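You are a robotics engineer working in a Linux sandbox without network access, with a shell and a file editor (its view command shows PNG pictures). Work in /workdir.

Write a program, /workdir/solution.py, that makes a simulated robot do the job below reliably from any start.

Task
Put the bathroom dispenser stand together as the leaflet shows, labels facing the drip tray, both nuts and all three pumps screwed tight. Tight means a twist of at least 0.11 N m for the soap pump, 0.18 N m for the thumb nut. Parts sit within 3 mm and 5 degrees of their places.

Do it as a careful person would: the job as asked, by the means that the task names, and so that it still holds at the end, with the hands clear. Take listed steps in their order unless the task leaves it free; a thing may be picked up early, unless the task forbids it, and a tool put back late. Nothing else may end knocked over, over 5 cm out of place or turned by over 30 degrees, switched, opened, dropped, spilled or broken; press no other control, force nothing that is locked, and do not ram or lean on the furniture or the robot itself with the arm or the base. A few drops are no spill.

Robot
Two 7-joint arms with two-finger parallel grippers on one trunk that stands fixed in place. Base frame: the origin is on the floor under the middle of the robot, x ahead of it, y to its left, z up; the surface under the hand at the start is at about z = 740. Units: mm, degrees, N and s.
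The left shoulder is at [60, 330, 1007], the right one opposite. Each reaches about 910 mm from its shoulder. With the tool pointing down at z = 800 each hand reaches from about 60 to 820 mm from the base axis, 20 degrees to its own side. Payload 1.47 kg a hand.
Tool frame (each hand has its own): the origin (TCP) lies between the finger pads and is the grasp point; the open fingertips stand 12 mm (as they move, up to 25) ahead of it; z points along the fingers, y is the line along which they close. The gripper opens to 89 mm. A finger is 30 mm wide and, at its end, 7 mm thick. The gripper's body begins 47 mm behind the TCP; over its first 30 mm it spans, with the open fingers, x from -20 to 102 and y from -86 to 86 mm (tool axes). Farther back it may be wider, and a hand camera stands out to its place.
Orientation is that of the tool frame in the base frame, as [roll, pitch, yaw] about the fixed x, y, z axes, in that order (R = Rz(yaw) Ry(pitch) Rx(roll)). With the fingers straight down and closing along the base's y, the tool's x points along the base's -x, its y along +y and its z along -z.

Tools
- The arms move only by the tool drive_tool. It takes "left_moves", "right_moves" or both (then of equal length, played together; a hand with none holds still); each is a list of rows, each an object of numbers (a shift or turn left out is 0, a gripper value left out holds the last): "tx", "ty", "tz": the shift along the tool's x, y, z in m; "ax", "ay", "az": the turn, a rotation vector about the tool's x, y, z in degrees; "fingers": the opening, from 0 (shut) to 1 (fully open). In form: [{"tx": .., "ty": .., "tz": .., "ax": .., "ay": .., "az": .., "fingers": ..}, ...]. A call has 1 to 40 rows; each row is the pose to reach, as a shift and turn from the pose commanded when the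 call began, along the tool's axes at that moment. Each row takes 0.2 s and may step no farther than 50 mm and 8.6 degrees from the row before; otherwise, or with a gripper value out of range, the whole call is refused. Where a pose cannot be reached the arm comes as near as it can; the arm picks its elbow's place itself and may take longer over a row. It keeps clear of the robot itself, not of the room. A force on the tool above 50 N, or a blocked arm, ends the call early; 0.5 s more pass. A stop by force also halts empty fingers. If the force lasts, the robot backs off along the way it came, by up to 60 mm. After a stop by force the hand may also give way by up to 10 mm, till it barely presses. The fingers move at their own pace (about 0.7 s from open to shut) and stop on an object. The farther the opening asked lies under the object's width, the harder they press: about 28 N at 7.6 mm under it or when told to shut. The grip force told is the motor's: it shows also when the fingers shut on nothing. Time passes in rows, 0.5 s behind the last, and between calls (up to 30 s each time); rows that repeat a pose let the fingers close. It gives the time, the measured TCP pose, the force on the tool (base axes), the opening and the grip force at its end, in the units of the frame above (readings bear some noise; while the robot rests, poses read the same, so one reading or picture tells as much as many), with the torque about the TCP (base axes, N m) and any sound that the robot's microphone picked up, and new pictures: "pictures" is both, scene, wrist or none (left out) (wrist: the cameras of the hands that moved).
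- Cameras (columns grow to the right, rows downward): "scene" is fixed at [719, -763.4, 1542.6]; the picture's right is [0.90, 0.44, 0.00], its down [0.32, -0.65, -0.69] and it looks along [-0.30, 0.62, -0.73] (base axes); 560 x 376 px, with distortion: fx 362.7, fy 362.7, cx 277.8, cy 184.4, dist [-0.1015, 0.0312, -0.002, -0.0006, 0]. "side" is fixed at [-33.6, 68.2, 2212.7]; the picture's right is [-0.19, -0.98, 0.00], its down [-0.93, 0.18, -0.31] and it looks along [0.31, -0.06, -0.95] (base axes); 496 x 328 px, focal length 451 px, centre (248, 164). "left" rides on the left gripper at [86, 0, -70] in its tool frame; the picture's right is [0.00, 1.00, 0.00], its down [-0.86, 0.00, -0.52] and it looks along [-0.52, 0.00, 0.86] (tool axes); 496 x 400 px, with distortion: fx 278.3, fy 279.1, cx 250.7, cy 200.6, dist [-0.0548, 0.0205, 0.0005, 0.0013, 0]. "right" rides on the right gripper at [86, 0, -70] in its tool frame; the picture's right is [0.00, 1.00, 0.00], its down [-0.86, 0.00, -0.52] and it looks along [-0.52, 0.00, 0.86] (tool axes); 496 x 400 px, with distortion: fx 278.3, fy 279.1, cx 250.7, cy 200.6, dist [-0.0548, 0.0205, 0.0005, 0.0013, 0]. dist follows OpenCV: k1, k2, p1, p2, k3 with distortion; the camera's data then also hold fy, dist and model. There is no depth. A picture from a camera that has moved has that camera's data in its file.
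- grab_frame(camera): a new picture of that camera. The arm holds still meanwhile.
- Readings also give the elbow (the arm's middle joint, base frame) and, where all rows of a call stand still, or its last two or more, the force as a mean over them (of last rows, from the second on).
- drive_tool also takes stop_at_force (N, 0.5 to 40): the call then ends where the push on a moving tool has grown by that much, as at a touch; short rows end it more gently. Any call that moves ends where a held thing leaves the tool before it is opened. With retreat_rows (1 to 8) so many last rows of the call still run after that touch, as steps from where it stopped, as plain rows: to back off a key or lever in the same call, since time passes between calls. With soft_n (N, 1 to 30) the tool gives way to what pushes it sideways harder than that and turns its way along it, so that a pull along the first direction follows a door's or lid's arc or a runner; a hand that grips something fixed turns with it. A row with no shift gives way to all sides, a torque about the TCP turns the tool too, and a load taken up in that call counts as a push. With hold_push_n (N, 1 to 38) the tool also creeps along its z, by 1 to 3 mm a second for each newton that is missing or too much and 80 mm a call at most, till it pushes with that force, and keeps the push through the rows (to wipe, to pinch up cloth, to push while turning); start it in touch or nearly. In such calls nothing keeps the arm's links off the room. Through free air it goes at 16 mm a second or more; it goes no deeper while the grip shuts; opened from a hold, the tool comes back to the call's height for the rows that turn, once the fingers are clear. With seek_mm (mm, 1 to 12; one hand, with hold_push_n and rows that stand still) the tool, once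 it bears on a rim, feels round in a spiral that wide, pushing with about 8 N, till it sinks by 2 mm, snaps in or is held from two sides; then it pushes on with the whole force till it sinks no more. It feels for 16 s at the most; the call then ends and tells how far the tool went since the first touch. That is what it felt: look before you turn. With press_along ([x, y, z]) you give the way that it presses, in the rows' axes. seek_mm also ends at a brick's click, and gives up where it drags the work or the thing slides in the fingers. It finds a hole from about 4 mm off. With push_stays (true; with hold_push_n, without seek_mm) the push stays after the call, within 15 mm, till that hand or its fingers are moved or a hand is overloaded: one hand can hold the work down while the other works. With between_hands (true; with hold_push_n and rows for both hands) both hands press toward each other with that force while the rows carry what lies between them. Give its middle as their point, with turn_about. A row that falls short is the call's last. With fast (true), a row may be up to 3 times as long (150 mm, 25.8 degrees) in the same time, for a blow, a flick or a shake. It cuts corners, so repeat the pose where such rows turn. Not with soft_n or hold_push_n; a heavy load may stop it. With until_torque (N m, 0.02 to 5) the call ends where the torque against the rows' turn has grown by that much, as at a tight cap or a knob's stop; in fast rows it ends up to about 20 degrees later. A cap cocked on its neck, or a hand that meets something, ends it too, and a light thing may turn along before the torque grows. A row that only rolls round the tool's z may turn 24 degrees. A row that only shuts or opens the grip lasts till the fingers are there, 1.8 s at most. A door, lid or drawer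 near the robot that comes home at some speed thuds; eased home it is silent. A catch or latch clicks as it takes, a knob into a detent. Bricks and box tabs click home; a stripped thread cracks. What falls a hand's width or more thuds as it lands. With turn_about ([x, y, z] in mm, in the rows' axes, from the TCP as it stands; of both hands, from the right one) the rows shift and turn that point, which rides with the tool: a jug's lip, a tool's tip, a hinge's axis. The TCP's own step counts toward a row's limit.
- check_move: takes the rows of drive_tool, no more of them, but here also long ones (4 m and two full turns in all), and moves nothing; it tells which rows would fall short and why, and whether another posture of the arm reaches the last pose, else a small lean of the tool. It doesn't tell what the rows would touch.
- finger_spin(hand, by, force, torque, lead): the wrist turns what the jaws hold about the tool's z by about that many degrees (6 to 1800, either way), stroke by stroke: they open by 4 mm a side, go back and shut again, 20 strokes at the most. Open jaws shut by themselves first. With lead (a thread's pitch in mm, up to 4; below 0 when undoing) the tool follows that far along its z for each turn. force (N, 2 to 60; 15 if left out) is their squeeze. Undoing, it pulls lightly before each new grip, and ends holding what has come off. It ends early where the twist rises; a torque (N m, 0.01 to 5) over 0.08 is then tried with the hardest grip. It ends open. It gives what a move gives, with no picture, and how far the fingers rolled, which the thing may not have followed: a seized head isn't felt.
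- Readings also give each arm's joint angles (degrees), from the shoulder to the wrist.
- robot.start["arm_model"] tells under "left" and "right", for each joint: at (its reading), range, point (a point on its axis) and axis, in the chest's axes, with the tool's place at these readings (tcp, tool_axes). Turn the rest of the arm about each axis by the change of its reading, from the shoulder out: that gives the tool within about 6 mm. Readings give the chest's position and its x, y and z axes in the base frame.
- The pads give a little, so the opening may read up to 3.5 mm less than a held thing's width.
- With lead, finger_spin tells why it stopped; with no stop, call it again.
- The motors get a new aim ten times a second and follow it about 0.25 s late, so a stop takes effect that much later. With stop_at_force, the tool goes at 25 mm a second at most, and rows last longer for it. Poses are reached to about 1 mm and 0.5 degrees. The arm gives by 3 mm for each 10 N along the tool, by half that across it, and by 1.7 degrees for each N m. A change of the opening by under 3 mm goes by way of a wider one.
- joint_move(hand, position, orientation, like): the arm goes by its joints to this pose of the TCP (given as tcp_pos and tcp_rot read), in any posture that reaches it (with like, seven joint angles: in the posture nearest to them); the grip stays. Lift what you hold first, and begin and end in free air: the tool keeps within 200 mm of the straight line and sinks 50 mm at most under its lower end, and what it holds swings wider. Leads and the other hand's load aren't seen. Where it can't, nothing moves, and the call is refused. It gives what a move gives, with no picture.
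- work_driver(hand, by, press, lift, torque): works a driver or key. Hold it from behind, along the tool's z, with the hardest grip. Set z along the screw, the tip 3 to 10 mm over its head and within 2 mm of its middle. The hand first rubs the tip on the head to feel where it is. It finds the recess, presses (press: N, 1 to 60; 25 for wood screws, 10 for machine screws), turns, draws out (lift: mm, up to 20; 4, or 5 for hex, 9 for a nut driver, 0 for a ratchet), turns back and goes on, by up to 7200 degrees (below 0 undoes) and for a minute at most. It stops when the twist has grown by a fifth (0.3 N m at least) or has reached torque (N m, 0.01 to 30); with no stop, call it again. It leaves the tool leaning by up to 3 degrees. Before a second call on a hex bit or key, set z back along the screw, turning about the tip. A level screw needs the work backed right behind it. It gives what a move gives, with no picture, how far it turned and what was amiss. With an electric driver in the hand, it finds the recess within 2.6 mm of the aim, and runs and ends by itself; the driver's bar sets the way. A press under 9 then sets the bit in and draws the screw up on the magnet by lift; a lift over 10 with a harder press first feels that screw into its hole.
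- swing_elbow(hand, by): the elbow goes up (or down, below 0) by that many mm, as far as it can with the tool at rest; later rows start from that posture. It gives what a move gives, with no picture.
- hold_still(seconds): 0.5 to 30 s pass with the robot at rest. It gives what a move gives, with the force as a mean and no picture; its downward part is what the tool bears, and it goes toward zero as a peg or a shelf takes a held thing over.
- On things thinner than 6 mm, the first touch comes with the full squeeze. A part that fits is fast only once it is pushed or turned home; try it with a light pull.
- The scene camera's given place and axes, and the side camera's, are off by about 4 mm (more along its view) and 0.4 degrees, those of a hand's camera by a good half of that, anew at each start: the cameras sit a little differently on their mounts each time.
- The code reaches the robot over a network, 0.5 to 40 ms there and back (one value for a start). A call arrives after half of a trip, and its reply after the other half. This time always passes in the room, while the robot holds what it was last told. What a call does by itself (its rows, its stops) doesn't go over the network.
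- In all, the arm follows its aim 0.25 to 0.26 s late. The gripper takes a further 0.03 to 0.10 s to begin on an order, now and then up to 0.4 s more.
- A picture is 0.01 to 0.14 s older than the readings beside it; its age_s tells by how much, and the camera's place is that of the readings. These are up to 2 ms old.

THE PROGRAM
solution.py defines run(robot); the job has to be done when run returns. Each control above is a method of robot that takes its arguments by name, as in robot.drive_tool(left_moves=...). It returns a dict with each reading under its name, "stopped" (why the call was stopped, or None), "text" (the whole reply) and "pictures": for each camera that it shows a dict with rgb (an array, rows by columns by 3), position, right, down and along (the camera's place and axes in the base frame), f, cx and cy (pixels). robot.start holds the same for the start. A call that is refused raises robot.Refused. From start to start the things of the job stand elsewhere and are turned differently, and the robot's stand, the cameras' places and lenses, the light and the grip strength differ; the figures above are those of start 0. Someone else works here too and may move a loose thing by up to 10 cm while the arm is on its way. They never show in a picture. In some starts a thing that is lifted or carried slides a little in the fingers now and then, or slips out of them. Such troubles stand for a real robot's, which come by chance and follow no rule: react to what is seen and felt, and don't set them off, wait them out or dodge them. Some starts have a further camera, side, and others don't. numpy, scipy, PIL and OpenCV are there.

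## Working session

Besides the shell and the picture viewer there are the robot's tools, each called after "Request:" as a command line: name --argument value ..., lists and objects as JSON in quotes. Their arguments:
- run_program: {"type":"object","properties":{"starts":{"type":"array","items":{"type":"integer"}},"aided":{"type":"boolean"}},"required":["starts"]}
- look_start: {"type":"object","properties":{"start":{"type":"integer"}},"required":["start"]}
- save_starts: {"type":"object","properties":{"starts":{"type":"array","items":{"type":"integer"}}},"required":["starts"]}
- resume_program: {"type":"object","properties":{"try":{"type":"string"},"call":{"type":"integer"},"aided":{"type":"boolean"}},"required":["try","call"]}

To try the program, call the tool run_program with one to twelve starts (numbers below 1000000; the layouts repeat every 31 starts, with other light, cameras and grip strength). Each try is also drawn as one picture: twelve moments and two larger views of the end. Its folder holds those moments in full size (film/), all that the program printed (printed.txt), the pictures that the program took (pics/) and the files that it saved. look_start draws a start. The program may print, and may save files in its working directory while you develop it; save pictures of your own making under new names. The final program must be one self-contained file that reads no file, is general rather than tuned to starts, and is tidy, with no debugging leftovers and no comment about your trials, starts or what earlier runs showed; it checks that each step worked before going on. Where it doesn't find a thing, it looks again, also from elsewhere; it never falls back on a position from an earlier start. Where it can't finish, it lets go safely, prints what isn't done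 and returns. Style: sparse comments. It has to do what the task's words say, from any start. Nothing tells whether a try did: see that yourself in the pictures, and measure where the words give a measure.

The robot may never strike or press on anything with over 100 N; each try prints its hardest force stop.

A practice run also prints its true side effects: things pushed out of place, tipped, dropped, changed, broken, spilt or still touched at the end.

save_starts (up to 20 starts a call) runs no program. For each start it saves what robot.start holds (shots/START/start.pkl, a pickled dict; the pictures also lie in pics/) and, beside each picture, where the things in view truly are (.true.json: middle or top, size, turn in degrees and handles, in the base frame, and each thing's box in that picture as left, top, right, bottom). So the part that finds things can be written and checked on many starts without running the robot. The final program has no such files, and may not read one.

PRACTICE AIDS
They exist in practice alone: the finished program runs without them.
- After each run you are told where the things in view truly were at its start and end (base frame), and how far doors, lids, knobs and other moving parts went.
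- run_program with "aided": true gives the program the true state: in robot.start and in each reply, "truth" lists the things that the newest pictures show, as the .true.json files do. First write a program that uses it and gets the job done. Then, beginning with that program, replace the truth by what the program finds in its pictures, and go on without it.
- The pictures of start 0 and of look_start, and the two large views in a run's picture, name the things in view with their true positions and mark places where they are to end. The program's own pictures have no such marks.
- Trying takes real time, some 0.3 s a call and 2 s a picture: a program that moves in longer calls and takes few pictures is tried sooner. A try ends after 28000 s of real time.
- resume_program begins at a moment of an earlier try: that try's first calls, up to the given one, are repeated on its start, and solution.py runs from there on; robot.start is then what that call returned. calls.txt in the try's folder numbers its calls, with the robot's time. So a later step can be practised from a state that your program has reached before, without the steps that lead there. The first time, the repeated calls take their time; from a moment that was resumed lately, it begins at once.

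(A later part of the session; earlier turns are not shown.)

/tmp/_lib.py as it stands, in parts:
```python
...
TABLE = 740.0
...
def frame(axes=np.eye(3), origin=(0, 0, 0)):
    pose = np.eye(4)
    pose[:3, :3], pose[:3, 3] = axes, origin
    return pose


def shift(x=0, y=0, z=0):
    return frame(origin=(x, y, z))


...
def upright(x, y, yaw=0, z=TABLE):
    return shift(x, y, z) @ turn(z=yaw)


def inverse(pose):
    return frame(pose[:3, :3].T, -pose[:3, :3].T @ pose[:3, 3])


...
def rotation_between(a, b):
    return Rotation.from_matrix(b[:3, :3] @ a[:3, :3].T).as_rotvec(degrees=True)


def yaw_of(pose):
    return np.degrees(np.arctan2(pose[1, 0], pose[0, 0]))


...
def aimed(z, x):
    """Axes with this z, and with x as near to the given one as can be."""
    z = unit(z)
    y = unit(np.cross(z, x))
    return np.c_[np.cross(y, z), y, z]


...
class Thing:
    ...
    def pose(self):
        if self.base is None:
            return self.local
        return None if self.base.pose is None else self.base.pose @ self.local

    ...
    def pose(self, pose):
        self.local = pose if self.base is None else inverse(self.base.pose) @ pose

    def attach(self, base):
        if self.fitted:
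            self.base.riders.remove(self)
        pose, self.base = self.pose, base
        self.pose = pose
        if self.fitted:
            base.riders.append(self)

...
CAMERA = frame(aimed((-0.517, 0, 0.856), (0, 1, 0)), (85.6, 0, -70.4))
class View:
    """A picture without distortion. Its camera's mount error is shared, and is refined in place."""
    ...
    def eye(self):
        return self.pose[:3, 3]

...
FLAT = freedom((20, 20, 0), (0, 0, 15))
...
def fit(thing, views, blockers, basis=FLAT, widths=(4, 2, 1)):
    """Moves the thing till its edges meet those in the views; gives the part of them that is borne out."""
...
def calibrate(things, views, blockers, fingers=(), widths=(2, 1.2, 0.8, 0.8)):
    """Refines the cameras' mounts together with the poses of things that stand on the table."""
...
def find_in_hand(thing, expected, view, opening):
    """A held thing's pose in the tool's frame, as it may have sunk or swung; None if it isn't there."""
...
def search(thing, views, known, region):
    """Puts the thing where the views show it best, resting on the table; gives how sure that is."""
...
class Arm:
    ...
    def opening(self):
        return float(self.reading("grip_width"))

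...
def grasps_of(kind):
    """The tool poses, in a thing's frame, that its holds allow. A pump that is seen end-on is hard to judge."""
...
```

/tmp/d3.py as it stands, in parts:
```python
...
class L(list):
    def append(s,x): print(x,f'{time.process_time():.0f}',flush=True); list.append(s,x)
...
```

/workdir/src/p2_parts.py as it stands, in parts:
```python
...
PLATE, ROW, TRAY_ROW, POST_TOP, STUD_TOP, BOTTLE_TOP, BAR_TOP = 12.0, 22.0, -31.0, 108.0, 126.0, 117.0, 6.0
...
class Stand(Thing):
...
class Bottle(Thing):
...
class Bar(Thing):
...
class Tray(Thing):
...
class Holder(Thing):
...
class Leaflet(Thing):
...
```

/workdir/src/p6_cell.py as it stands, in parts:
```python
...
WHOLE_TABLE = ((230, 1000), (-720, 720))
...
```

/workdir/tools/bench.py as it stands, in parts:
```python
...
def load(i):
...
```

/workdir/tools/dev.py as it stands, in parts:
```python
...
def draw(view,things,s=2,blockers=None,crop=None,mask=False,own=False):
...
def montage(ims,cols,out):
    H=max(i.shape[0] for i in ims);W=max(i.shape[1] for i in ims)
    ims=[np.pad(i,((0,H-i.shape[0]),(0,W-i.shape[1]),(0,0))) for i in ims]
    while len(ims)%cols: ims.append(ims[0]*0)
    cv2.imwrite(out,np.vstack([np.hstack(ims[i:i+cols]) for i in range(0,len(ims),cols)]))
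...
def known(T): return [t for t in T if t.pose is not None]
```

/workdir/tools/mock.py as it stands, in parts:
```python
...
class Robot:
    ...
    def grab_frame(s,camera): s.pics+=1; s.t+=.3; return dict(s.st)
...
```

Request:
run_program --starts '[1023,1026,1027,1028,1030]'

```text
start 1023: the program ran to its end; ended at 1050 s after 679 calls; force stops 0; side effects: none; picture: runs/038_start1023/film.png
truly, at the start (base frame, mm): dispenser stand middle [570.0, -117.0, 803.0], turned -164.0 degrees; shampoo bottle middle [448.0, 69.0, 798.0], turned 142.0 degrees; conditioner bottle middle [325.0, 187.0, 798.0], turned 67.0 degrees; body wash bottle middle [322.0, 4.0, 798.0], turned 33.0 degrees; lock bar middle [442.0, 298.0, 757.0], turned -71.0 degrees; drip tray middle [405.0, -347.0, 748.0], turned -100.0 degrees; soap pump middle [386.0, -110.0, 758.0], turned -139.0 degrees; soap pump middle [451.0, -365.0, 752.0], turned -16.0 degrees; soap pump middle [692.0, -329.0, 758.0], turned -159.0 degrees; thumb nut middle [389.0, -489.0, 749.0], turned -35.0 degrees; thumb nut middle [746.0, -365.0, 749.0], turned 141.0 degrees; bar rest middle [442.0, 298.0, 747.0], turned -71.0 degrees; pump holder middle [532.0, -360.0, 779.0], turned -90.0 degrees
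truly, at the end (base frame, mm): dispenser stand middle [570.0, -117.0, 803.0], turned -164.0 degrees; shampoo bottle middle [644.0, -119.0, 810.0], turned -164.0 degrees; conditioner bottle middle [576.0, -139.0, 810.0], turned -164.0 degrees; body wash bottle middle [510.0, -156.0, 810.0], turned -164.0 degrees; lock bar middle [575.0, -138.0, 851.0], turned -165.0 degrees; drip tray middle [561.0, -88.0, 760.0], turned -165.0 degrees; soap pump middle [573.0, -129.0, 845.0], turned -165.0 degrees; soap pump middle [507.0, -146.0, 845.0], turned -163.0 degrees; soap pump middle [641.0, -110.0, 845.0], turned -163.0 degrees; thumb nut middle [455.0, -172.0, 863.0], turned -44.0 degrees; thumb nut middle [698.0, -104.0, 863.0], turned 129.0 degrees
the body wash cannot be taken

start 1026: the program ran to its end; ended at 1088 s after 669 calls; force stops 0; side effects: none; picture: runs/038_start1026/film.png
truly, at the start (base frame, mm): dispenser stand middle [614.0, 58.0, 803.0], turned -87.0 degrees; shampoo bottle middle [593.0, 260.0, 798.0], turned -12.0 degrees; conditioner bottle middle [449.0, 212.0, 798.0], turned 42.0 degrees; body wash bottle middle [454.0, 87.0, 798.0], turned -162.0 degrees; lock bar middle [655.0, 413.0, 757.0], turned -91.0 degrees; drip tray middle [519.0, -321.0, 748.0], turned -99.0 degrees; soap pump middle [804.0, 244.0, 759.0], turned -91.0 degrees; soap pump middle [714.0, -19.0, 758.0], turned 77.0 degrees; soap pump middle [574.0, -380.0, 752.0], turned -7.0 degrees; thumb nut middle [498.0, -24.0, 749.0], turned 34.0 degrees; thumb nut middle [817.0, -226.0, 749.0], turned -93.0 degrees
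truly, at the end (base frame, mm): dispenser stand middle [614.0, 58.0, 803.0], turned -87.0 degrees; shampoo bottle middle [632.0, 129.0, 810.0], turned -87.0 degrees; conditioner bottle middle [636.0, 60.0, 810.0], turned -88.0 degrees; body wash bottle middle [638.0, -10.0, 810.0], turned -87.0 degrees; lock bar middle [636.0, 60.0, 851.0], turned -88.0 degrees; drip tray middle [583.0, 58.0, 760.0], turned -87.0 degrees; soap pump middle [626.0, 59.0, 845.0], turned -87.0 degrees; soap pump middle [622.0, 128.0, 845.0], turned -85.0 degrees; soap pump middle [628.0, -11.0, 845.0], turned -87.0 degrees; thumb nut middle [630.0, 185.0, 863.0], turned 43.0 degrees; thumb nut middle [642.0, -66.0, 863.0], turned -3.0 degrees
the fingers missed the thumb nut
the fingers missed the soap pump

start 1027: the program ran to its end; ended at 1105 s after 654 calls; force stops 0; side effects: none; picture: runs/038_start1027/film.png
truly, at the start (base frame, mm): dispenser stand middle [671.0, 110.0, 803.0], turned -4.0 degrees; shampoo bottle middle [551.0, 434.0, 798.0], turned 136.0 degrees; conditioner bottle middle [511.0, 240.0, 798.0], turned 17.0 degrees; body wash bottle middle [641.0, 301.0, 798.0], turned 43.0 degrees; lock bar middle [757.0, 389.0, 757.0], turned -108.0 degrees; drip tray middle [556.0, -195.0, 748.0], turned -14.0 degrees; soap pump middle [497.0, -303.0, 752.0], turned -32.0 degrees; soap pump middle [693.0, 46.0, 766.0], turned 67.0 degrees; soap pump middle [632.0, -261.0, 758.0], turned 118.0 degrees; thumb nut middle [717.0, -2.0, 749.0], turned -151.0 degrees; thumb nut middle [639.0, -295.0, 749.0], turned -36.0 degrees
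truly, at the end (base frame, mm): dispenser stand middle [608.0, 144.0, 803.0], turned 11.0 degrees; shampoo bottle middle [535.0, 153.0, 810.0], turned 11.0 degrees; conditioner bottle middle [603.0, 166.0, 810.0], turned 10.0 degrees; body wash bottle middle [673.0, 179.0, 810.0], turned 10.0 degrees; lock bar middle [604.0, 166.0, 851.0], turned -169.0 degrees; drip tray middle [613.0, 114.0, 760.0], turned 11.0 degrees; soap pump middle [675.0, 168.0, 845.0], turned 11.0 degrees; soap pump middle [537.0, 143.0, 845.0], turned 12.0 degrees; soap pump middle [605.0, 156.0, 845.0], turned 11.0 degrees; thumb nut middle [480.0, 142.0, 863.0], turned -162.0 degrees; thumb nut middle [727.0, 189.0, 863.0], turned -13.0 degrees
the fingers missed the thumb nut

start 1028: the program ran to its end; ended at 1014 s after 620 calls; force stops 0; side effects: none; picture: runs/038_start1028/film.png
truly, at the start (base frame, mm): dispenser stand middle [691.0, -44.0, 803.0], turned 171.0 degrees; shampoo bottle middle [394.0, 516.0, 798.0], turned 73.0 degrees; conditioner bottle middle [441.0, 386.0, 798.0], turned 60.0 degrees; body wash bottle middle [471.0, 160.0, 798.0], turned 43.0 degrees; lock bar middle [582.0, 271.0, 757.0], turned -104.0 degrees; drip tray middle [391.0, -378.0, 748.0], turned -132.0 degrees; soap pump middle [285.0, -324.0, 758.0], turned 134.0 degrees; soap pump middle [356.0, -241.0, 758.0], turned 19.0 degrees; soap pump middle [516.0, -426.0, 758.0], turned -47.0 degrees; thumb nut middle [504.0, -353.0, 749.0], turned -78.0 degrees; thumb nut middle [368.0, -78.0, 749.0], turned 91.0 degrees; pump holder middle [582.0, -310.0, 779.0], turned -90.0 degrees; bar rest middle [582.0, 271.0, 747.0], turned -104.0 degrees; leaflet middle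 [759.0, 329.0, 873.0], turned -93.0 degrees
truly, at the end (base frame, mm): dispenser stand middle [578.0, -89.0, 803.0], turned 160.0 degrees; shampoo bottle middle [636.0, -134.0, 810.0], turned 162.0 degrees; conditioner bottle middle [571.0, -110.0, 810.0], turned 160.0 degrees; body wash bottle middle [505.0, -86.0, 810.0], turned 160.0 degrees; lock bar middle [571.0, -109.0, 851.0], turned 160.0 degrees; drip tray middle [589.0, -61.0, 760.0], turned -20.0 degrees; soap pump middle [509.0, -77.0, 845.0], turned 160.0 degrees; soap pump middle [640.0, -125.0, 845.0], turned 156.0 degrees; soap pump middle [574.0, -100.0, 845.0], turned 160.0 degrees; thumb nut middle [689.0, -153.0, 863.0], turned -34.0 degrees; thumb nut middle [452.0, -66.0, 863.0], turned 78.0 degrees
the soap pump did not stay on its thread

start 1030: the program ran to its end; ended at 353 s after 224 calls; force stops 5, the hardest at 81 N; side effects: none; picture: runs/038_start1030/film.png
truly, at the start (base frame, mm): dispenser stand middle [630.0, -56.0, 803.0], turned -2.0 degrees; shampoo bottle middle [424.0, 84.0, 798.0], turned 27.0 degrees; conditioner bottle middle [575.0, 506.0, 798.0], turned -171.0 degrees; body wash bottle middle [371.0, 173.0, 798.0], turned -65.0 degrees; lock bar middle [547.0, 284.0, 757.0], turned -97.0 degrees; drip tray middle [495.0, -227.0, 748.0], turned -82.0 degrees; soap pump middle [525.0, -266.0, 758.0], turned 81.0 degrees; soap pump middle [531.0, -328.0, 766.0], turned 60.0 degrees; soap pump middle [902.0, -194.0, 758.0], turned -34.0 degrees; thumb nut middle [441.0, -36.0, 749.0], turned 127.0 degrees; thumb nut middle [333.0, -116.0, 749.0], turned 26.0 degrees; pump holder middle [638.0, -275.0, 779.0], turned -113.0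 degrees; bar rest middle [547.0, 284.0, 747.0], turned -97.0 degrees
truly, at the end (base frame, mm): dispenser stand middle [609.0, 60.0, 803.0], turned 42.0 degrees; shampoo bottle middle [541.0, 30.0, 810.0], turned 41.0 degrees; conditioner bottle middle [428.0, 201.0, 798.0], turned 91.0 degrees; body wash bottle middle [647.0, 123.0, 810.0], turned 41.0 degrees; lock bar middle [427.0, 200.0, 838.0], turned -90.0 degrees; drip tray middle [629.0, 37.0, 760.0], turned 42.0 degrees; soap pump middle [533.0, -255.0, 758.0], turned 62.0 degrees; soap pump middle [529.0, -334.0, 768.0], turned 72.0 degrees; soap pump middle [902.0, -194.0, 758.0], turned -34.0 degrees; thumb nut middle [441.0, -36.0, 749.0], turned 127.0 degrees; thumb nut middle [333.0, -116.0, 749.0], turned 26.0 degrees
the lock bar slid in the fingers
the left arm was stopped on its way
the left arm was stopped on its way
the left arm was stopped on its way
the left arm was stopped on its way
Not in place: lock bar, soap pump, soap pump, soap pump, thumb nut, thumb nut
```

View /workdir/runs/038_start1030/film.png

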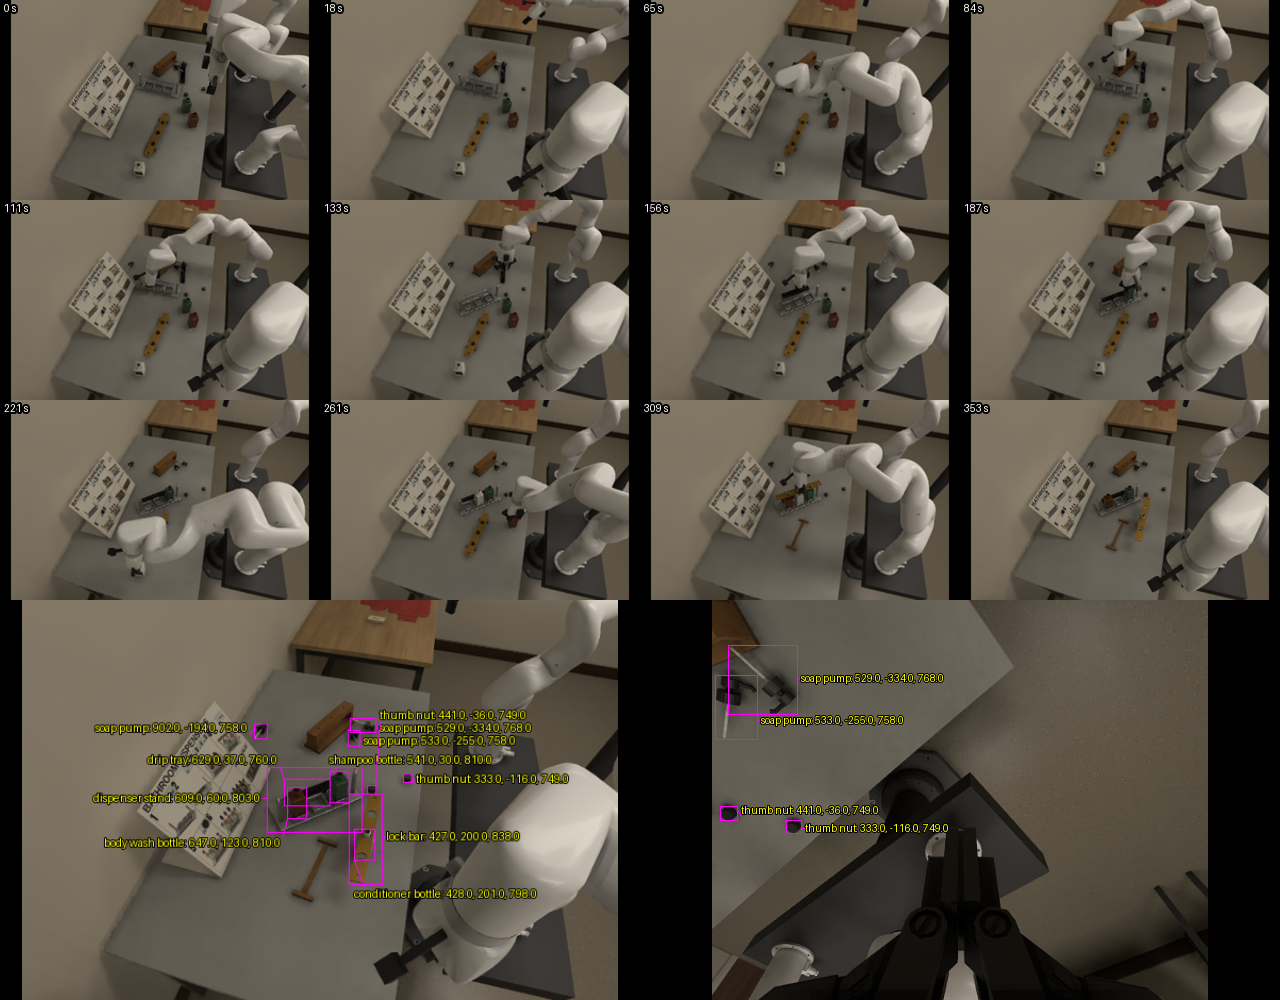

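```bash
cd /workdir/runs/038_start1030; ls . pics | head -120 | tr '\n' ' '; echo; sed -n '150,230p' calls.txt | cut -c1-220
```

```text
.: calls.txt film film.png pics printed.txt solution.py  pics: 000_left.json 000_left.png 000_right.json 000_right.png 000_scene.json 000_scene.png 000_side.json 000_side.png 005_right.json 005_right.png 009_right.json 009_right.png 012_right.json 012_right.png 016_right.json 016_right.png 020_left.json 020_left.png 023_left.json 023_left.png 026_left.json 026_left.png 028_left.json 028_left.png 031_left.json 031_left.png 033_left.json 033_left.png 036_left.json 036_left.png 042_right.json 042_right.png 044_right.json 044_right.png 047_right.json 047_right.png 050_right.json 050_right.png 063_right.json 063_right.png 066_right.json 066_right.png 068_right.json 068_right.png 071_right.json 071_right.png 079_right.json 079_right.png 092_right.json 092_right.png 104_right.json 104_right.png 106_right.json 106_right.png 108_right.json 108_right.png 117_right.json 117_right.png 129_right.json 129_right.png 139_right.json 139_right.png 143_right.json 143_right.png 146_left.json 146_left.png 149_left.json 149_left.png 156_left.json 156_left.png 168_left.json 168_left.png 173_left.json 173_left.png 175_left.json 175_left.png 185_left.json 185_left.png 195_left.json 195_left.png 197_left.json 197_left.png 200_left.json 200_left.png 204_left.json 204_left.png 212_left.json 212_left.png 226_left.json 226_left.png 240_left.json 240_left.png 242_left.json 242_left.png 244_left.json 244_left.png 246_left.json 246_left.png 248_left.json 248_left.png 
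150 258.5 s drive_tool
151 259.3 s drive_tool
152 260.0 s drive_tool
153 260.8 s drive_tool
154 261.5 s drive_tool
155 263.1 s drive_tool
156 265.5 s drive_tool
157 270.1 s drive_tool
158 270.2 s grab_frame
159 272.2 s drive_tool
160 272.9 s drive_tool
161 273.7 s drive_tool
162 274.4 s drive_tool
163 275.1 s drive_tool
164 277.3 s drive_tool
165 278.2 s drive_tool
166 279.5 s drive_tool
167 279.5 s grab_frame
168 283.3 s drive_tool
169 283.4 s grab_frame
170 288.5 s drive_tool
171 289.2 s drive_tool
172 289.2 s grab_frame
173 293.1 s drive_tool
174 293.9 s drive_tool
175 293.9 s grab_frame
176 295.1 s drive_tool
177 298.4 s drive_tool
178 299.1 s drive_tool
179 299.9 s drive_tool
180 300.8 s drive_tool
181 303.1 s drive_tool
182 305.9 s drive_tool
183 305.9 s grab_frame
184 307.9 s drive_tool
185 308.6 s drive_tool
186 309.3 s drive_tool
187 310.1 s drive_tool
188 310.8 s drive_tool
189 311.5 s drive_tool
190 312.3 s drive_tool
191 313.0 s drive_tool
192 313.7 s drive_tool
193 314.4 s drive_tool
194 315.9 s drive_tool
195 316.9 s drive_tool
196 316.9 s grab_frame
197 317.8 s drive_tool
198 319.5 s drive_tool
199 320.2 s drive_tool
200 320.9 s drive_tool
201 321.7 s drive_tool
202 322.4 s drive_tool
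203 323.1 s drive_tool
204 323.9 s drive_tool
205 324.6 s drive_tool
206 326.0 s drive_tool
207 331.8 s drive_tool
208 332.5 s drive_tool
209 332.5 s grab_frame
210 336.6 s drive_tool
211 336.6 s grab_frame
212 338.4 s drive_tool
213 338.4 s grab_frame
214 340.3 s drive_tool
215 340.3 s grab_frame
216 342.2 s drive_tool
217 342.2 s grab_frame
218 344.1 s drive_tool
219 345.0 s drive_tool
220 345.9 s drive_tool
221 347.3 s drive_tool
222 350.2 s drive_tool
223 350.9 s drive_tool
224 352.9 s joint_move
```

```bash
cd /workdir; cat > /tmp/m.py <<'E'
import cv2,sys,numpy as np,glob
d=sys.argv[1]; ims=[]
for n in sys.argv[2:]:
    im=cv2.imread(glob.glob(f'/workdir/runs/{d}/pics/{int(n):03d}_*.png')[0]); im=np.clip((im/255.)**0.7*280,0,255).astype(np.uint8)
    cv2.putText(im,n,(5,20),0,0.7,(0,255,255),2); ims.append(im)
while len(ims)%3: ims.append(ims[0]*0)
cv2.imwrite('/workdir/view/m.png',np.vstack([np.hstack(ims[i:i+3]) for i in range(0,len(ims),3)]))
E
cp /tmp/m.py tools/m.py; python3 tools/m.py 038_start1030 195 197 204 212 226 240 242 244 248
```

```text
(no output)
```

View /workdir/view/m.png

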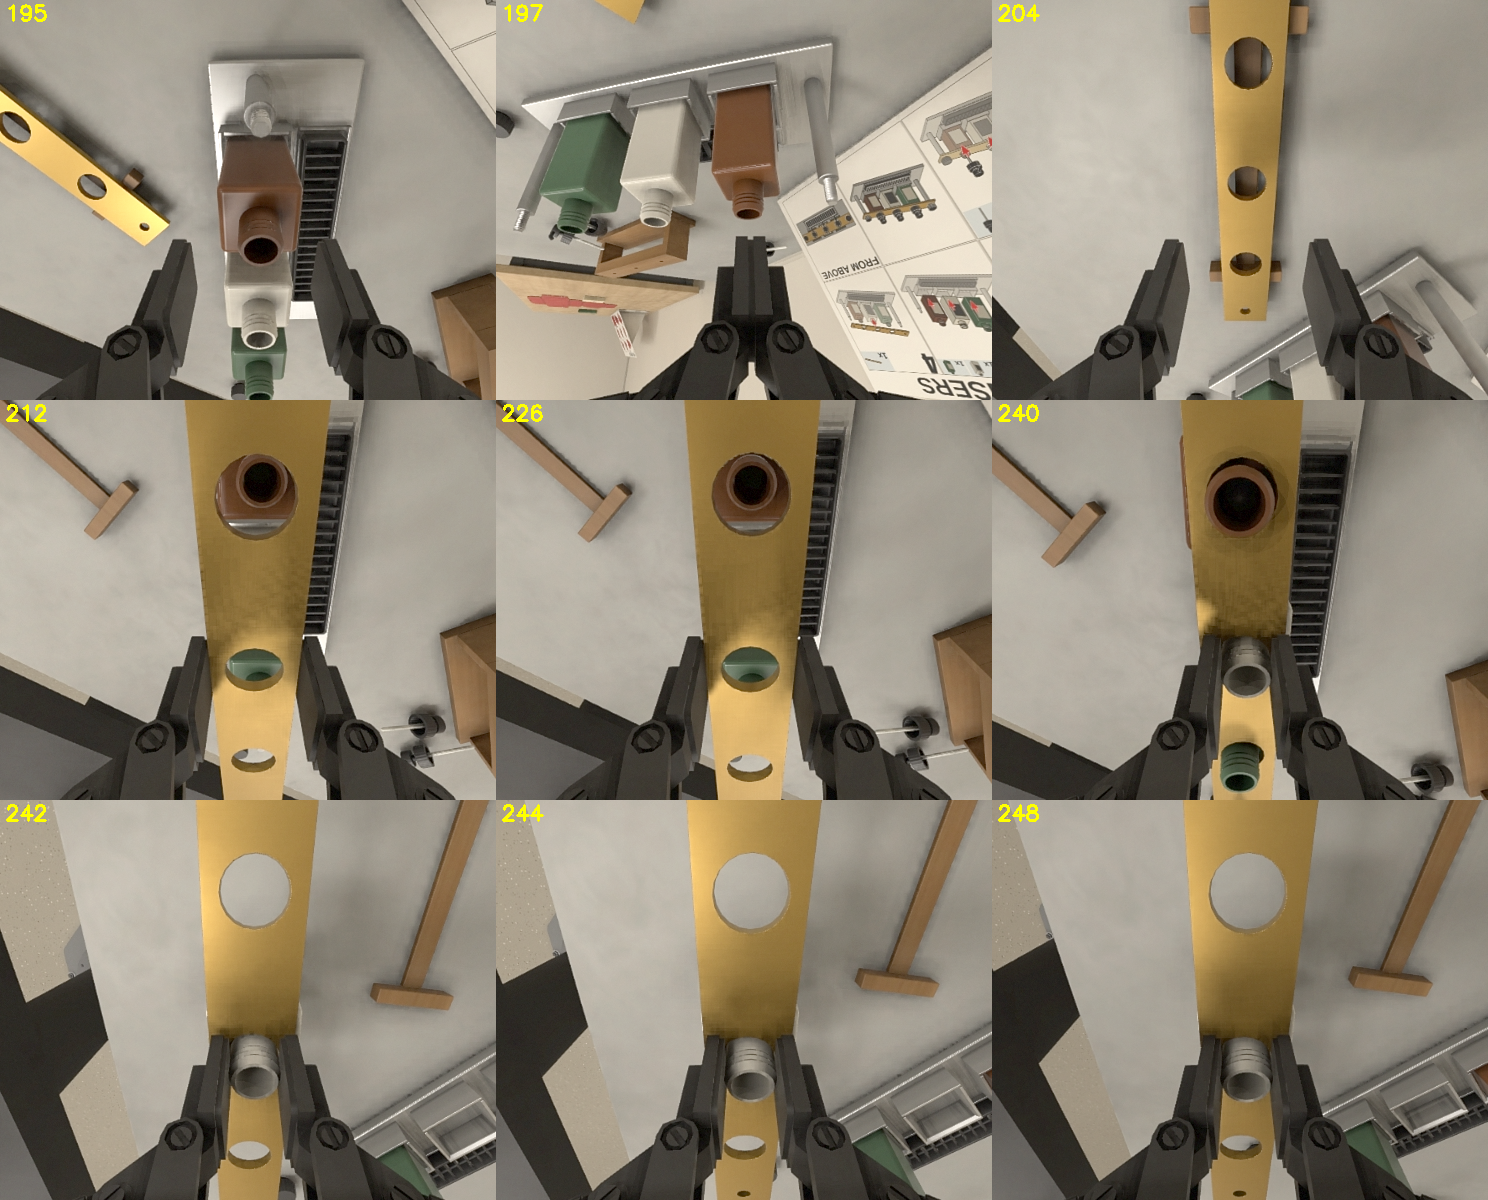

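```bash
cd /workdir; cat > solution.py <<'E'
def run(robot):
    s=robot.start
    print([l for l in s['text'].split('\n') if not l.startswith(('right_','chest','truth'))][:14])
    o=robot.grab_frame(camera='left')
    for t in o['truth']:
        if any(k in t['name'] for k in('bar','bottle','stand')): print(t['name'],t['centre'],t['yaw'],t['tilt'],t['foot_top_z'])
E
cat > /tmp/t.py <<'E'
exec(open('/workdir/tools/dev.py').read())
for n in (204,212,226,240,242):
    P=json.load(open(f'/workdir/runs/038_start1030/pics/{n}_left.json'))
    T=frame(aimed(P['along'],P['right']),P['position'])@inverse(CAMERA); print(n,T[:3,3],T[:3,2],yaw_of(T))
E
python3 /tmp/t.py
```

```text
204 [544.18 280.82 849.81] [ 0. -0. -1.] 82.79433201264082
212 [590.68  81.46 922.35] [-0.  0. -1.] 40.564859270102794
226 [593.4   80.04 922.89] [ 0.01  0.01 -1.  ] 40.58392063530011
240 [595.37  75.6  880.65] [ 0.06  0.05 -1.  ] 41.52695281789596
242 [410.49 201.98 867.86] [-0.    0.14 -0.99] 89.00056781795698
```

Request:
resume_program --try "038_start1030" --call 194 --aided true

```text
start 1030: the program ran to its end; ended at 316 s after 1 calls; force stops 0; side effects: lock bar is still touched; picture: runs/039_start1030/film.png
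truly, at the start (base frame, mm): dispenser stand middle [630.0, -56.0, 803.0], turned -2.0 degrees; shampoo bottle middle [424.0, 84.0, 798.0], turned 27.0 degrees; conditioner bottle middle [575.0, 506.0, 798.0], turned -171.0 degrees; body wash bottle middle [371.0, 173.0, 798.0], turned -65.0 degrees; lock bar middle [547.0, 284.0, 757.0], turned -97.0 degrees; drip tray middle [495.0, -227.0, 748.0], turned -82.0 degrees; soap pump middle [525.0, -266.0, 758.0], turned 81.0 degrees; soap pump middle [531.0, -328.0, 766.0], turned 60.0 degrees; soap pump middle [902.0, -194.0, 758.0], turned -34.0 degrees; thumb nut middle [441.0, -36.0, 749.0], turned 127.0 degrees; thumb nut middle [333.0, -116.0, 749.0], turned 26.0 degrees; pump holder middle [638.0, -275.0, 779.0], turned -113.0 degrees; bar rest middle [547.0, 284.0, 747.0], turned -97.0 degrees
truly, at the end (base frame, mm): dispenser stand middle [609.0, 60.0, 803.0], turned 42.0 degrees; shampoo bottle middle [541.0, 31.0, 811.0], turned 41.0 degrees; conditioner bottle middle [595.0, 78.0, 810.0], turned 41.0 degrees; body wash bottle middle [647.0, 123.0, 810.0], turned 41.0 degrees; lock bar middle [593.0, 78.0, 861.0], turned -139.0 degrees; drip tray middle [629.0, 37.0, 760.0], turned 42.0 degrees; soap pump middle [533.0, -255.0, 758.0], turned 62.0 degrees; soap pump middle [529.0, -334.0, 768.0], turned 72.0 degrees; soap pump middle [902.0, -194.0, 758.0], turned -34.0 degrees; thumb nut middle [441.0, -36.0, 749.0], turned 127.0 degrees; thumb nut middle [333.0, -116.0, 749.0], turned 26.0 degrees; bar rest middle [547.0, 284.0, 747.0], turned -97.0 degrees; leaflet middle [888.0, 173.0, 873.0], turned -89.0 degrees; pump holder middle [638.0, -275.0, 779.0], turned -113.0 degrees
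['time_s: 315.9', 'left_tcp_pos: [593.1, 78.0, 881.5]', 'left_tcp_rot: [-180.0, 0.0, 40.7]', 'left_ft_force: [1.5, 0.2, 1.3]', 'left_torque: [-0.11, 0.16, 0.01]', 'left_grip_width: 37.8', 'left_gripper_force: 24.8', 'left_joint angles: [28.2, 27.5, -3.4, 94.2, 1.9, 58.3, 64.8]', 'left_elbow: [221.2, 249.0, 1241.1]', "left joints allow a turn about the tool's z of: [270.0, -120.0]", "stopped in row 5 (left hand): the force on the tool changed by as much as was asked; the commanded pose now lies on the row's line, as far along as the tool got"]
dispenser stand [609.0, 60.0, 803.0] 42.0 0 [740.0, 866.0]
shampoo bottle [541.0, 31.0, 811.0] 41.0 0 [752.0, 869.0]
conditioner bottle [595.0, 78.0, 810.0] 41.0 0 [752.0, 869.0]
body wash bottle [647.0, 123.0, 810.0] 41.0 0 [752.0, 869.0]
lock bar [593.0, 78.0, 861.0] -139.0 4 [848.0, 874.0]
bar rest [547.0, 284.0, 747.0] -97.0 0 [740.0, 754.0]
```

Request:
resume_program --try "038_start1030" --call 207 --aided true

```text
start 1030: the program ran to its end; ended at 333 s after 1 calls; force stops 0; side effects: refill white is still touched; lock bar is still touched; picture: runs/040_start1030/film.png
truly, at the start (base frame, mm): dispenser stand middle [630.0, -56.0, 803.0], turned -2.0 degrees; shampoo bottle middle [424.0, 84.0, 798.0], turned 27.0 degrees; conditioner bottle middle [575.0, 506.0, 798.0], turned -171.0 degrees; body wash bottle middle [371.0, 173.0, 798.0], turned -65.0 degrees; lock bar middle [547.0, 284.0, 757.0], turned -97.0 degrees; drip tray middle [495.0, -227.0, 748.0], turned -82.0 degrees; soap pump middle [525.0, -266.0, 758.0], turned 81.0 degrees; soap pump middle [531.0, -328.0, 766.0], turned 60.0 degrees; soap pump middle [902.0, -194.0, 758.0], turned -34.0 degrees; thumb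 nut middle [441.0, -36.0, 749.0], turned 127.0 degrees; thumb nut middle [333.0, -116.0, 749.0], turned 26.0 degrees; pump holder middle [638.0, -275.0, 779.0], turned -113.0 degrees; bar rest middle [547.0, 284.0, 747.0], turned -97.0 degrees
truly, at the end (base frame, mm): dispenser stand middle [609.0, 60.0, 803.0], turned 42.0 degrees; shampoo bottle middle [541.0, 30.0, 810.0], turned 41.0 degrees; conditioner bottle middle [595.0, 78.0, 810.0], turned 42.0 degrees; body wash bottle middle [647.0, 123.0, 810.0], turned 41.0 degrees; lock bar middle [595.0, 78.0, 853.0], turned -138.0 degrees; drip tray middle [629.0, 37.0, 760.0], turned 42.0 degrees; soap pump middle [533.0, -255.0, 758.0], turned 62.0 degrees; soap pump middle [529.0, -334.0, 768.0], turned 72.0 degrees; soap pump middle [902.0, -194.0, 758.0], turned -34.0 degrees; thumb nut middle [441.0, -36.0, 749.0], turned 127.0 degrees; thumb nut middle [333.0, -116.0, 749.0], turned 26.0 degrees; bar rest middle [547.0, 284.0, 747.0], turned -97.0 degrees; leaflet middle [888.0, 173.0, 873.0], turned -89.0 degrees; pump holder middle [638.0, -275.0, 779.0], turned -113.0 degrees
['time_s: 332.6', 'left_tcp_pos: [593.0, 75.7, 872.9]', 'left_tcp_rot: [-179.9, -7.5, 41.6]', 'left_ft_force: [1.1, -0.6, 1.5]', 'left_mean force: [-0.98, -0.1, 5.39]', 'left_torque: [-0.07, 0.01, 0.0]', 'left_grip_width: 38.2', 'left_gripper_force: 24.5', 'left_joint angles: [32.6, 26.6, -5.7, 98.2, -5.7, 52.8, 72.5]', 'left_elbow: [211.7, 238.0, 1245.5]', "left joints allow a turn about the tool's z of: [270.0, -140.0]", 'the left tool went since the first touch: [0.6, -1.2, -8.4]', 'stopped in row 2 (left hand): it sank and bears again, or is held from two sides; the commanded pose is now the measured one']
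dispenser stand [609.0, 60.0, 803.0] 42.0 0 [740.0, 866.0]
shampoo bottle [541.0, 30.0, 810.0] 41.0 0 [752.0, 869.0]
conditioner bottle [595.0, 78.0, 810.0] 42.0 0 [752.0, 869.0]
body wash bottle [647.0, 123.0, 810.0] 41.0 0 [752.0, 869.0]
lock bar [595.0, 78.0, 853.0] -138.0 1 [849.0, 857.0]
bar rest [547.0, 284.0, 747.0] -97.0 0 [740.0, 754.0]
```

```bash
cd /workdir; cat > tools/raw.py <<'E'
exec(open('/workdir/tools/dev.py').read())
def rawviews(run,mounts,opening={}):
    out={}
    for p in sorted(glob.glob(f'/workdir/runs/{run}/pics/*.png')):
        n,side=os.path.basename(p)[:-4].split('_'); n=int(n)
        if n==0: continue
        P=json.load(open(p[:-3]+'json')); P['rgb']=np.array(Image.open(p).convert('RGB'))
        T=frame(aimed(P['along'],P['right']),P['position'])@inverse(CAMERA)
        out[n]=(lambda P=P,T=T,side=side,n=n: View(P,mounts[side],T,opening.get(n,0),330))
    return out
E
cat > /tmp/t.py <<'E'
exec(open('/workdir/tools/raw.py').read())
M={'left':np.zeros(6),'right':np.zeros(6)}
R=rawviews('038_start1030',M,{195:52,139:52,168:44,104:42,212:38,226:38})
ns=sorted(R); views=[R[n]() for n in ns[:8]]; close=[R[n]() for n in ns[8:14]]
T=[Leaflet(),Holder(),Bar(),Tray(),Stand(),Bottle("shampoo","green"),Bottle("conditioner","cream"),Bottle("body wash","brown")]
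for t in T: print(t.name,search(t,views,[u for u in known(T) if u is not t],((600,1000),WHOLE_TABLE[1]) if t is T[0] else WHOLE_TABLE))
calibrate(T[1:],views,T,views[::4]); calibrate(T[1:],views+close,T,close,(4,2,1.2,.8,.8))
S=T[4]; print(M,S.pose[:3,3],yaw_of(S.pose))
S.pose=upright(609,60,41,TABLE)
vs=[R[n]() for n in (63,66,68,71)]
print(fit(S,vs,T,FLAT,(8,4,2,1.2,.8)),S.pose[:3,3],yaw_of(S.pose))
p0=S.pose
montage([draw(v,[S],blockers=T) for v in vs],2,'/workdir/view/m.png')
for v in vs:
    S.pose=p0; print('  ',fit(S,[v],T,FLAT,(4,2,1.2,.8)),S.pose[:3,3],yaw_of(S.pose))
T[3].pose=p0@shift(0,TRAY_ROW,PLATE); S.pose=p0; T[3].attach(S)
for ids,b,x in (((104,106,108),None,0),((139,143),T[5],-70),((168,173,175),T[6],0),((195,197,200),T[7],70)):
    S.pose=p0
    if b: b.pose=p0@shift(x,ROW,PLATE); b.attach(S)
    print(ids,fit(S,[R[n]() for n in ids],T,FLAT,(4,2,1.2,.8)),S.pose[:3,3],yaw_of(S.pose))
E
export OMP_NUM_THREADS=1 OPENBLAS_NUM_THREADS=1; python3 /tmp/t.py
```

```text
leaflet 0.7120032578709784
pump holder 0.49137434301863303
lock bar 0.6366436014472314
drip tray 0.5411112936918131
stand 0.5224087012454546
shampoo 0.464144936238037
conditioner 0.5483335041638442
body wash 0.6222095765281542
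{'left': array([-1.91, -2.86,  0.81,  0.  ,  0.14, -0.1 ]), 'right': array([ 0.59,  1.82, -0.08,  0.34,  0.11, -0.05])} [629.47 -56.16 740.  ] -2.2178485234984833
0.6639266204656874 [608.69  60.37 740.  ] 41.568164202641995
   0.683619228630135 [607.96  60.15 740.  ] 41.27725647873794
   0.6800639327390796 [608.76  60.26 740.  ] 41.588726538162724
   0.7204171448813675 [609.    60.34 740.  ] 41.64463951758523
   0.38578201368744464 [608.39  60.68 740.  ] 43.84499734183704
(104, 106, 108) 0.6201311291646167 [608.82  60.1  740.  ] 41.72897618798534
(139, 143) 0.610591272326724 [608.66  60.22 740.  ] 41.31480214853285
(168, 173, 175) 0.6554114359616625 [608.95  61.31 740.  ] 41.55853270509615
(195, 197, 200) 0.6258345422871608 [607.86  61.69 740.  ] 41.47167064814499
```

```bash
cd /workdir; cat > /tmp/t.py <<'E'
exec(open('/workdir/tools/raw.py').read())
M={'left': np.array([-1.91, -2.86,  0.81,  0.  ,  0.14, -0.1 ]), 'right': np.array([ 0.59,  1.82, -0.08,  0.34,  0.11, -0.05])}
R=rawviews('038_start1030',M,{195:52,139:52,168:44,104:42,212:38,226:38})
for n in (92,104,129,139,156,168,185,195,212,226):
    T=R[n]().tool; print(n,T[:3,3],np.degrees(np.arctan2(T[1,1],T[0,1]))%90)
S=Stand(); vs=[R[n]() for n in (63,66,68,71)]
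rng=np.random.default_rng(0)
for i in range(24):
    d=rng.normal(0,[8,8,4]); S.pose=upright(609+d[0],60+d[1],41.5+d[2],TABLE)
    a=fit(S,vs,[S],FLAT,(8,4,2,1.2,.8)); p=S.pose; b=fit(S,vs,[S],FLAT,(8,4,2,1.2,.8))
    print(d,round(a,2),p[:2,3],round(yaw_of(p),2),'|',round(b,2),S.pose[:2,3],round(yaw_of(S.pose),2))
for n in (212,226):
    v=R[n](); g=[g for g in grasps_of(Bar) if g.pose[2,2]<-0.999 and abs(g.pose[0,3])<1][0]
    f=find_in_hand(Bar(),inverse(g.pose),v,38); P=v.tool@f; print(n,P[:3,3],yaw_of(P),(f@g.pose)[:3,3],rotation_between(np.eye(4),f@g.pose))
E
export OMP_NUM_THREADS=1 OPENBLAS_NUM_THREADS=1; python3 /tmp/t.py
```

```text
92 [608.55  20.66 829.4 ] 40.009439701382156
104 [608.58  21.83 851.82] 40.38432700211882
129 [539.8   31.86 890.98] 40.57352856501376
139 [542.18  29.3  897.67] 40.57682374436715
156 [590.77  77.22 893.67] 40.692893622281986
168 [595.78  80.08 896.1 ] 40.45403188633486
185 [644.4  126.75 892.65] 40.565823402344016
195 [643.   125.9  898.61] 40.52600385830874
212 [590.68  81.46 922.35] 40.564354879635076
226 [593.4   80.04 922.89] 40.584349555407805
[ 1.01 -1.06  2.56] 0.66 [608.69  60.36] 41.57 | 0.66 [608.69  60.36] 41.57
[ 0.84 -4.29  1.45] 0.66 [608.69  60.36] 41.57 | 0.66 [608.69  60.36] 41.57
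[10.43  7.58 -2.81] 0.66 [608.68  60.36] 41.57 | 0.67 [608.68  60.36] 41.57
[-10.12  -4.99   0.17] 0.66 [608.69  60.36] 41.57 | 0.67 [608.68  60.36] 41.57
[-18.6   -1.75  -4.98] 0.67 [608.68  60.36] 41.57 | 0.66 [608.69  60.36] 41.57
[-5.86 -4.35 -1.27] 0.66 [608.69  60.36] 41.57 | 0.66 [608.69  60.36] 41.57
[ 3.29  8.34 -0.51] 0.66 [608.69  60.36] 41.57 | 0.66 [608.69  60.36] 41.57
[10.93 -5.32  1.41] 0.66 [608.69  60.36] 41.57 | 0.66 [608.69  60.36] 41.57
[ 7.23  0.75 -2.97] 0.67 [608.68  60.36] 41.57 | 0.66 [608.69  60.36] 41.57
[-7.37 -3.66  0.88] 0.66 [608.69  60.36] 41.57 | 0.66 [608.69  60.36] 41.57
[-8.08 -1.67 -0.64] 0.66 [608.69  60.36] 41.57 | 0.66 [608.69  60.36] 41.57
[4.33 1.72 1.42] 0.66 [608.69  60.36] 41.57 | 0.66 [608.68  60.36] 41.57
[-5.23 -1.04  3.14] 0.66 [608.69  60.36] 41.57 | 0.66 [608.68  60.36] 41.57
[ 11.95 -10.07   6.06] 0.39 [612.6   57.55] 43.69 | 0.66 [608.69  60.36] 41.57
[10.77  6.25  1.06] 0.66 [608.69  60.36] 41.57 | 0.66 [608.69  60.36] 41.57
[-2.51 11.66  7.84] 0.66 [608.68  60.36] 41.57 | 0.67 [608.68  60.36] 41.57
[14.41 10.52  1.43] 0.66 [608.69  60.36] 41.57 | 0.66 [608.69  60.36] 41.57
[-9.67 -0.04  2.63] 0.66 [608.68  60.36] 41.57 | 0.66 [608.69  60.36] 41.57
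[-10.31   3.16   1.72] 0.66 [608.68  60.36] 41.57 | 0.66 [608.69  60.36] 41.57
[ 5.57 -9.47 -2.65] 0.66 [608.69  60.36] 41.57 | 0.66 [608.69  60.36] 41.57
[-3.49 -9.36  6.96] 0.66 [608.68  60.36] 41.57 | 0.66 [608.69  60.36] 41.57
[-3.97  2.63 -1.03] 0.66 [608.69  60.36] 41.57 | 0.66 [608.68  60.36] 41.57
[12.67 10.56  2.53] 0.66 [608.68  60.36] 41.57 | 0.66 [608.69  60.36] 41.57
[-17.63   0.42   2.73] 0.66 [608.69  60.36] 41.57 | 0.66 [608.69  60.36] 41.57
212 [590.99  82.06 898.49] -139.43638109394803 [ 0.8  -0.18  0.78] [ 0.02 -0.26  0.  ]
226 [593.76  80.61 898.94] -139.25935947443782 [ 2.07 -0.17  0.93] [ 0.01 -4.05 -0.15]
```

```bash
cd /workdir; cat > /tmp/t.py <<'E'
exec(open('/workdir/tools/raw.py').read())
M={'left': np.array([-1.91, -2.86,  0.81,  0.  ,  0.14, -0.1 ]), 'right': np.array([ 0.59,  1.82, -0.08,  0.34,  0.11, -0.05])}
R=rawviews('038_start1030',M)
S=Stand(); vs=[R[n]() for n in (63,66,68,71)]
p0=upright(629.47,-56.16,-2.2,TABLE)
print(R[50]().tool[:3,3])
rng=np.random.default_rng(1)
for i in range(40):
    d=rng.normal([0,0,-6],[10,10,4]); S.pose=upright(609+d[0],60+d[1],41.5+d[2],TABLE)
    out=[]
    for k in range(3):
        a=fit(S,vs,[S],FLAT,(8,4,2,1.2,.8)); out.append((round(a,2),S.pose[:2,3].round(1).tolist(),round(yaw_of(S.pose),2)))
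    if abs(out[0][2]-41.57)>0.1: print(d,*[f'{a} {p} {y} |' for a,p,y in out])
E
export OMP_NUM_THREADS=1 OPENBLAS_NUM_THREADS=1; python3 /tmp/t.py; grep -h " fit .* stand" runs/03[3-7]*/log.txt | awk '{print $4}' | sort | uniq -c | tr '\n' ';'
```

```text
[697.09 -36.25 851.55]
[-27.11 -18.89  -6.7 ] 0.22 [587.2, 45.5] 38.82 | 0.32 [593.2, 46.8] 41.25 | 0.32 [594.9, 48.3] 41.65 |
[ 21.18 -11.12  -7.51] 0.25 [615.6, 52.4] 36.09 | 0.66 [608.7, 60.4] 41.57 | 0.66 [608.7, 60.4] 41.57 |
[  1.09 -12.27  -8.73] 0.45 [610.2, 57.8] 40.29 | 0.66 [608.7, 60.4] 41.57 | 0.66 [608.7, 60.4] 41.57 |
[-8.18  7.32 -8.01] 0.49 [607.4, 61.1] 40.8 | 0.66 [608.7, 60.4] 41.57 | 0.66 [608.7, 60.4] 41.57 |
[  2.36   7.6  -12.6 ] 0.29 [605.9, 61.6] 36.48 | 0.66 [608.7, 60.4] 41.57 | 0.66 [608.7, 60.4] 41.57 |
[  8.96  -3.45 -11.93] 0.39 [612.4, 54.2] 38.23 | 0.66 [608.7, 60.4] 41.57 | 0.66 [608.7, 60.4] 41.57 |
[  1.94 -16.31 -10.78] 0.4 [612.3, 53.9] 38.26 | 0.66 [608.7, 60.4] 41.57 | 0.67 [608.7, 60.4] 41.57 |
[ -2.59  10.56 -15.  ] 0.23 [603.6, 63.2] 32.28 | 0.66 [608.7, 60.4] 41.55 | 0.66 [608.7, 60.4] 41.57 |
[ -1.39   0.33 -11.7 ] 0.36 [606.7, 59.8] 38.67 | 0.66 [608.7, 60.4] 41.57 | 0.66 [608.7, 60.4] 41.57 |
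[  3.83  -8.76 -12.06] 0.4 [612.3, 53.9] 38.27 | 0.66 [608.7, 60.4] 41.57 | 0.66 [608.7, 60.4] 41.57 |
[17.53 -1.11 -8.75] 0.22 [615.2, 61.8] 37.64 | 0.66 [608.7, 60.4] 41.57 | 0.66 [608.7, 60.4] 41.57 |
      1 0.22;      1 0.53;      2 0.55;      2 0.57;      3 0.59;      5 0.60;      1 0.61;      7 0.62;      5 0.63;      4 0.64;      1 0.65;      3 0.66;      7 0.67;      8 0.68;      3 0.69;      4 0.71;      2 0.72;      1 0.73;      1 0.74;      1 0.79;
```

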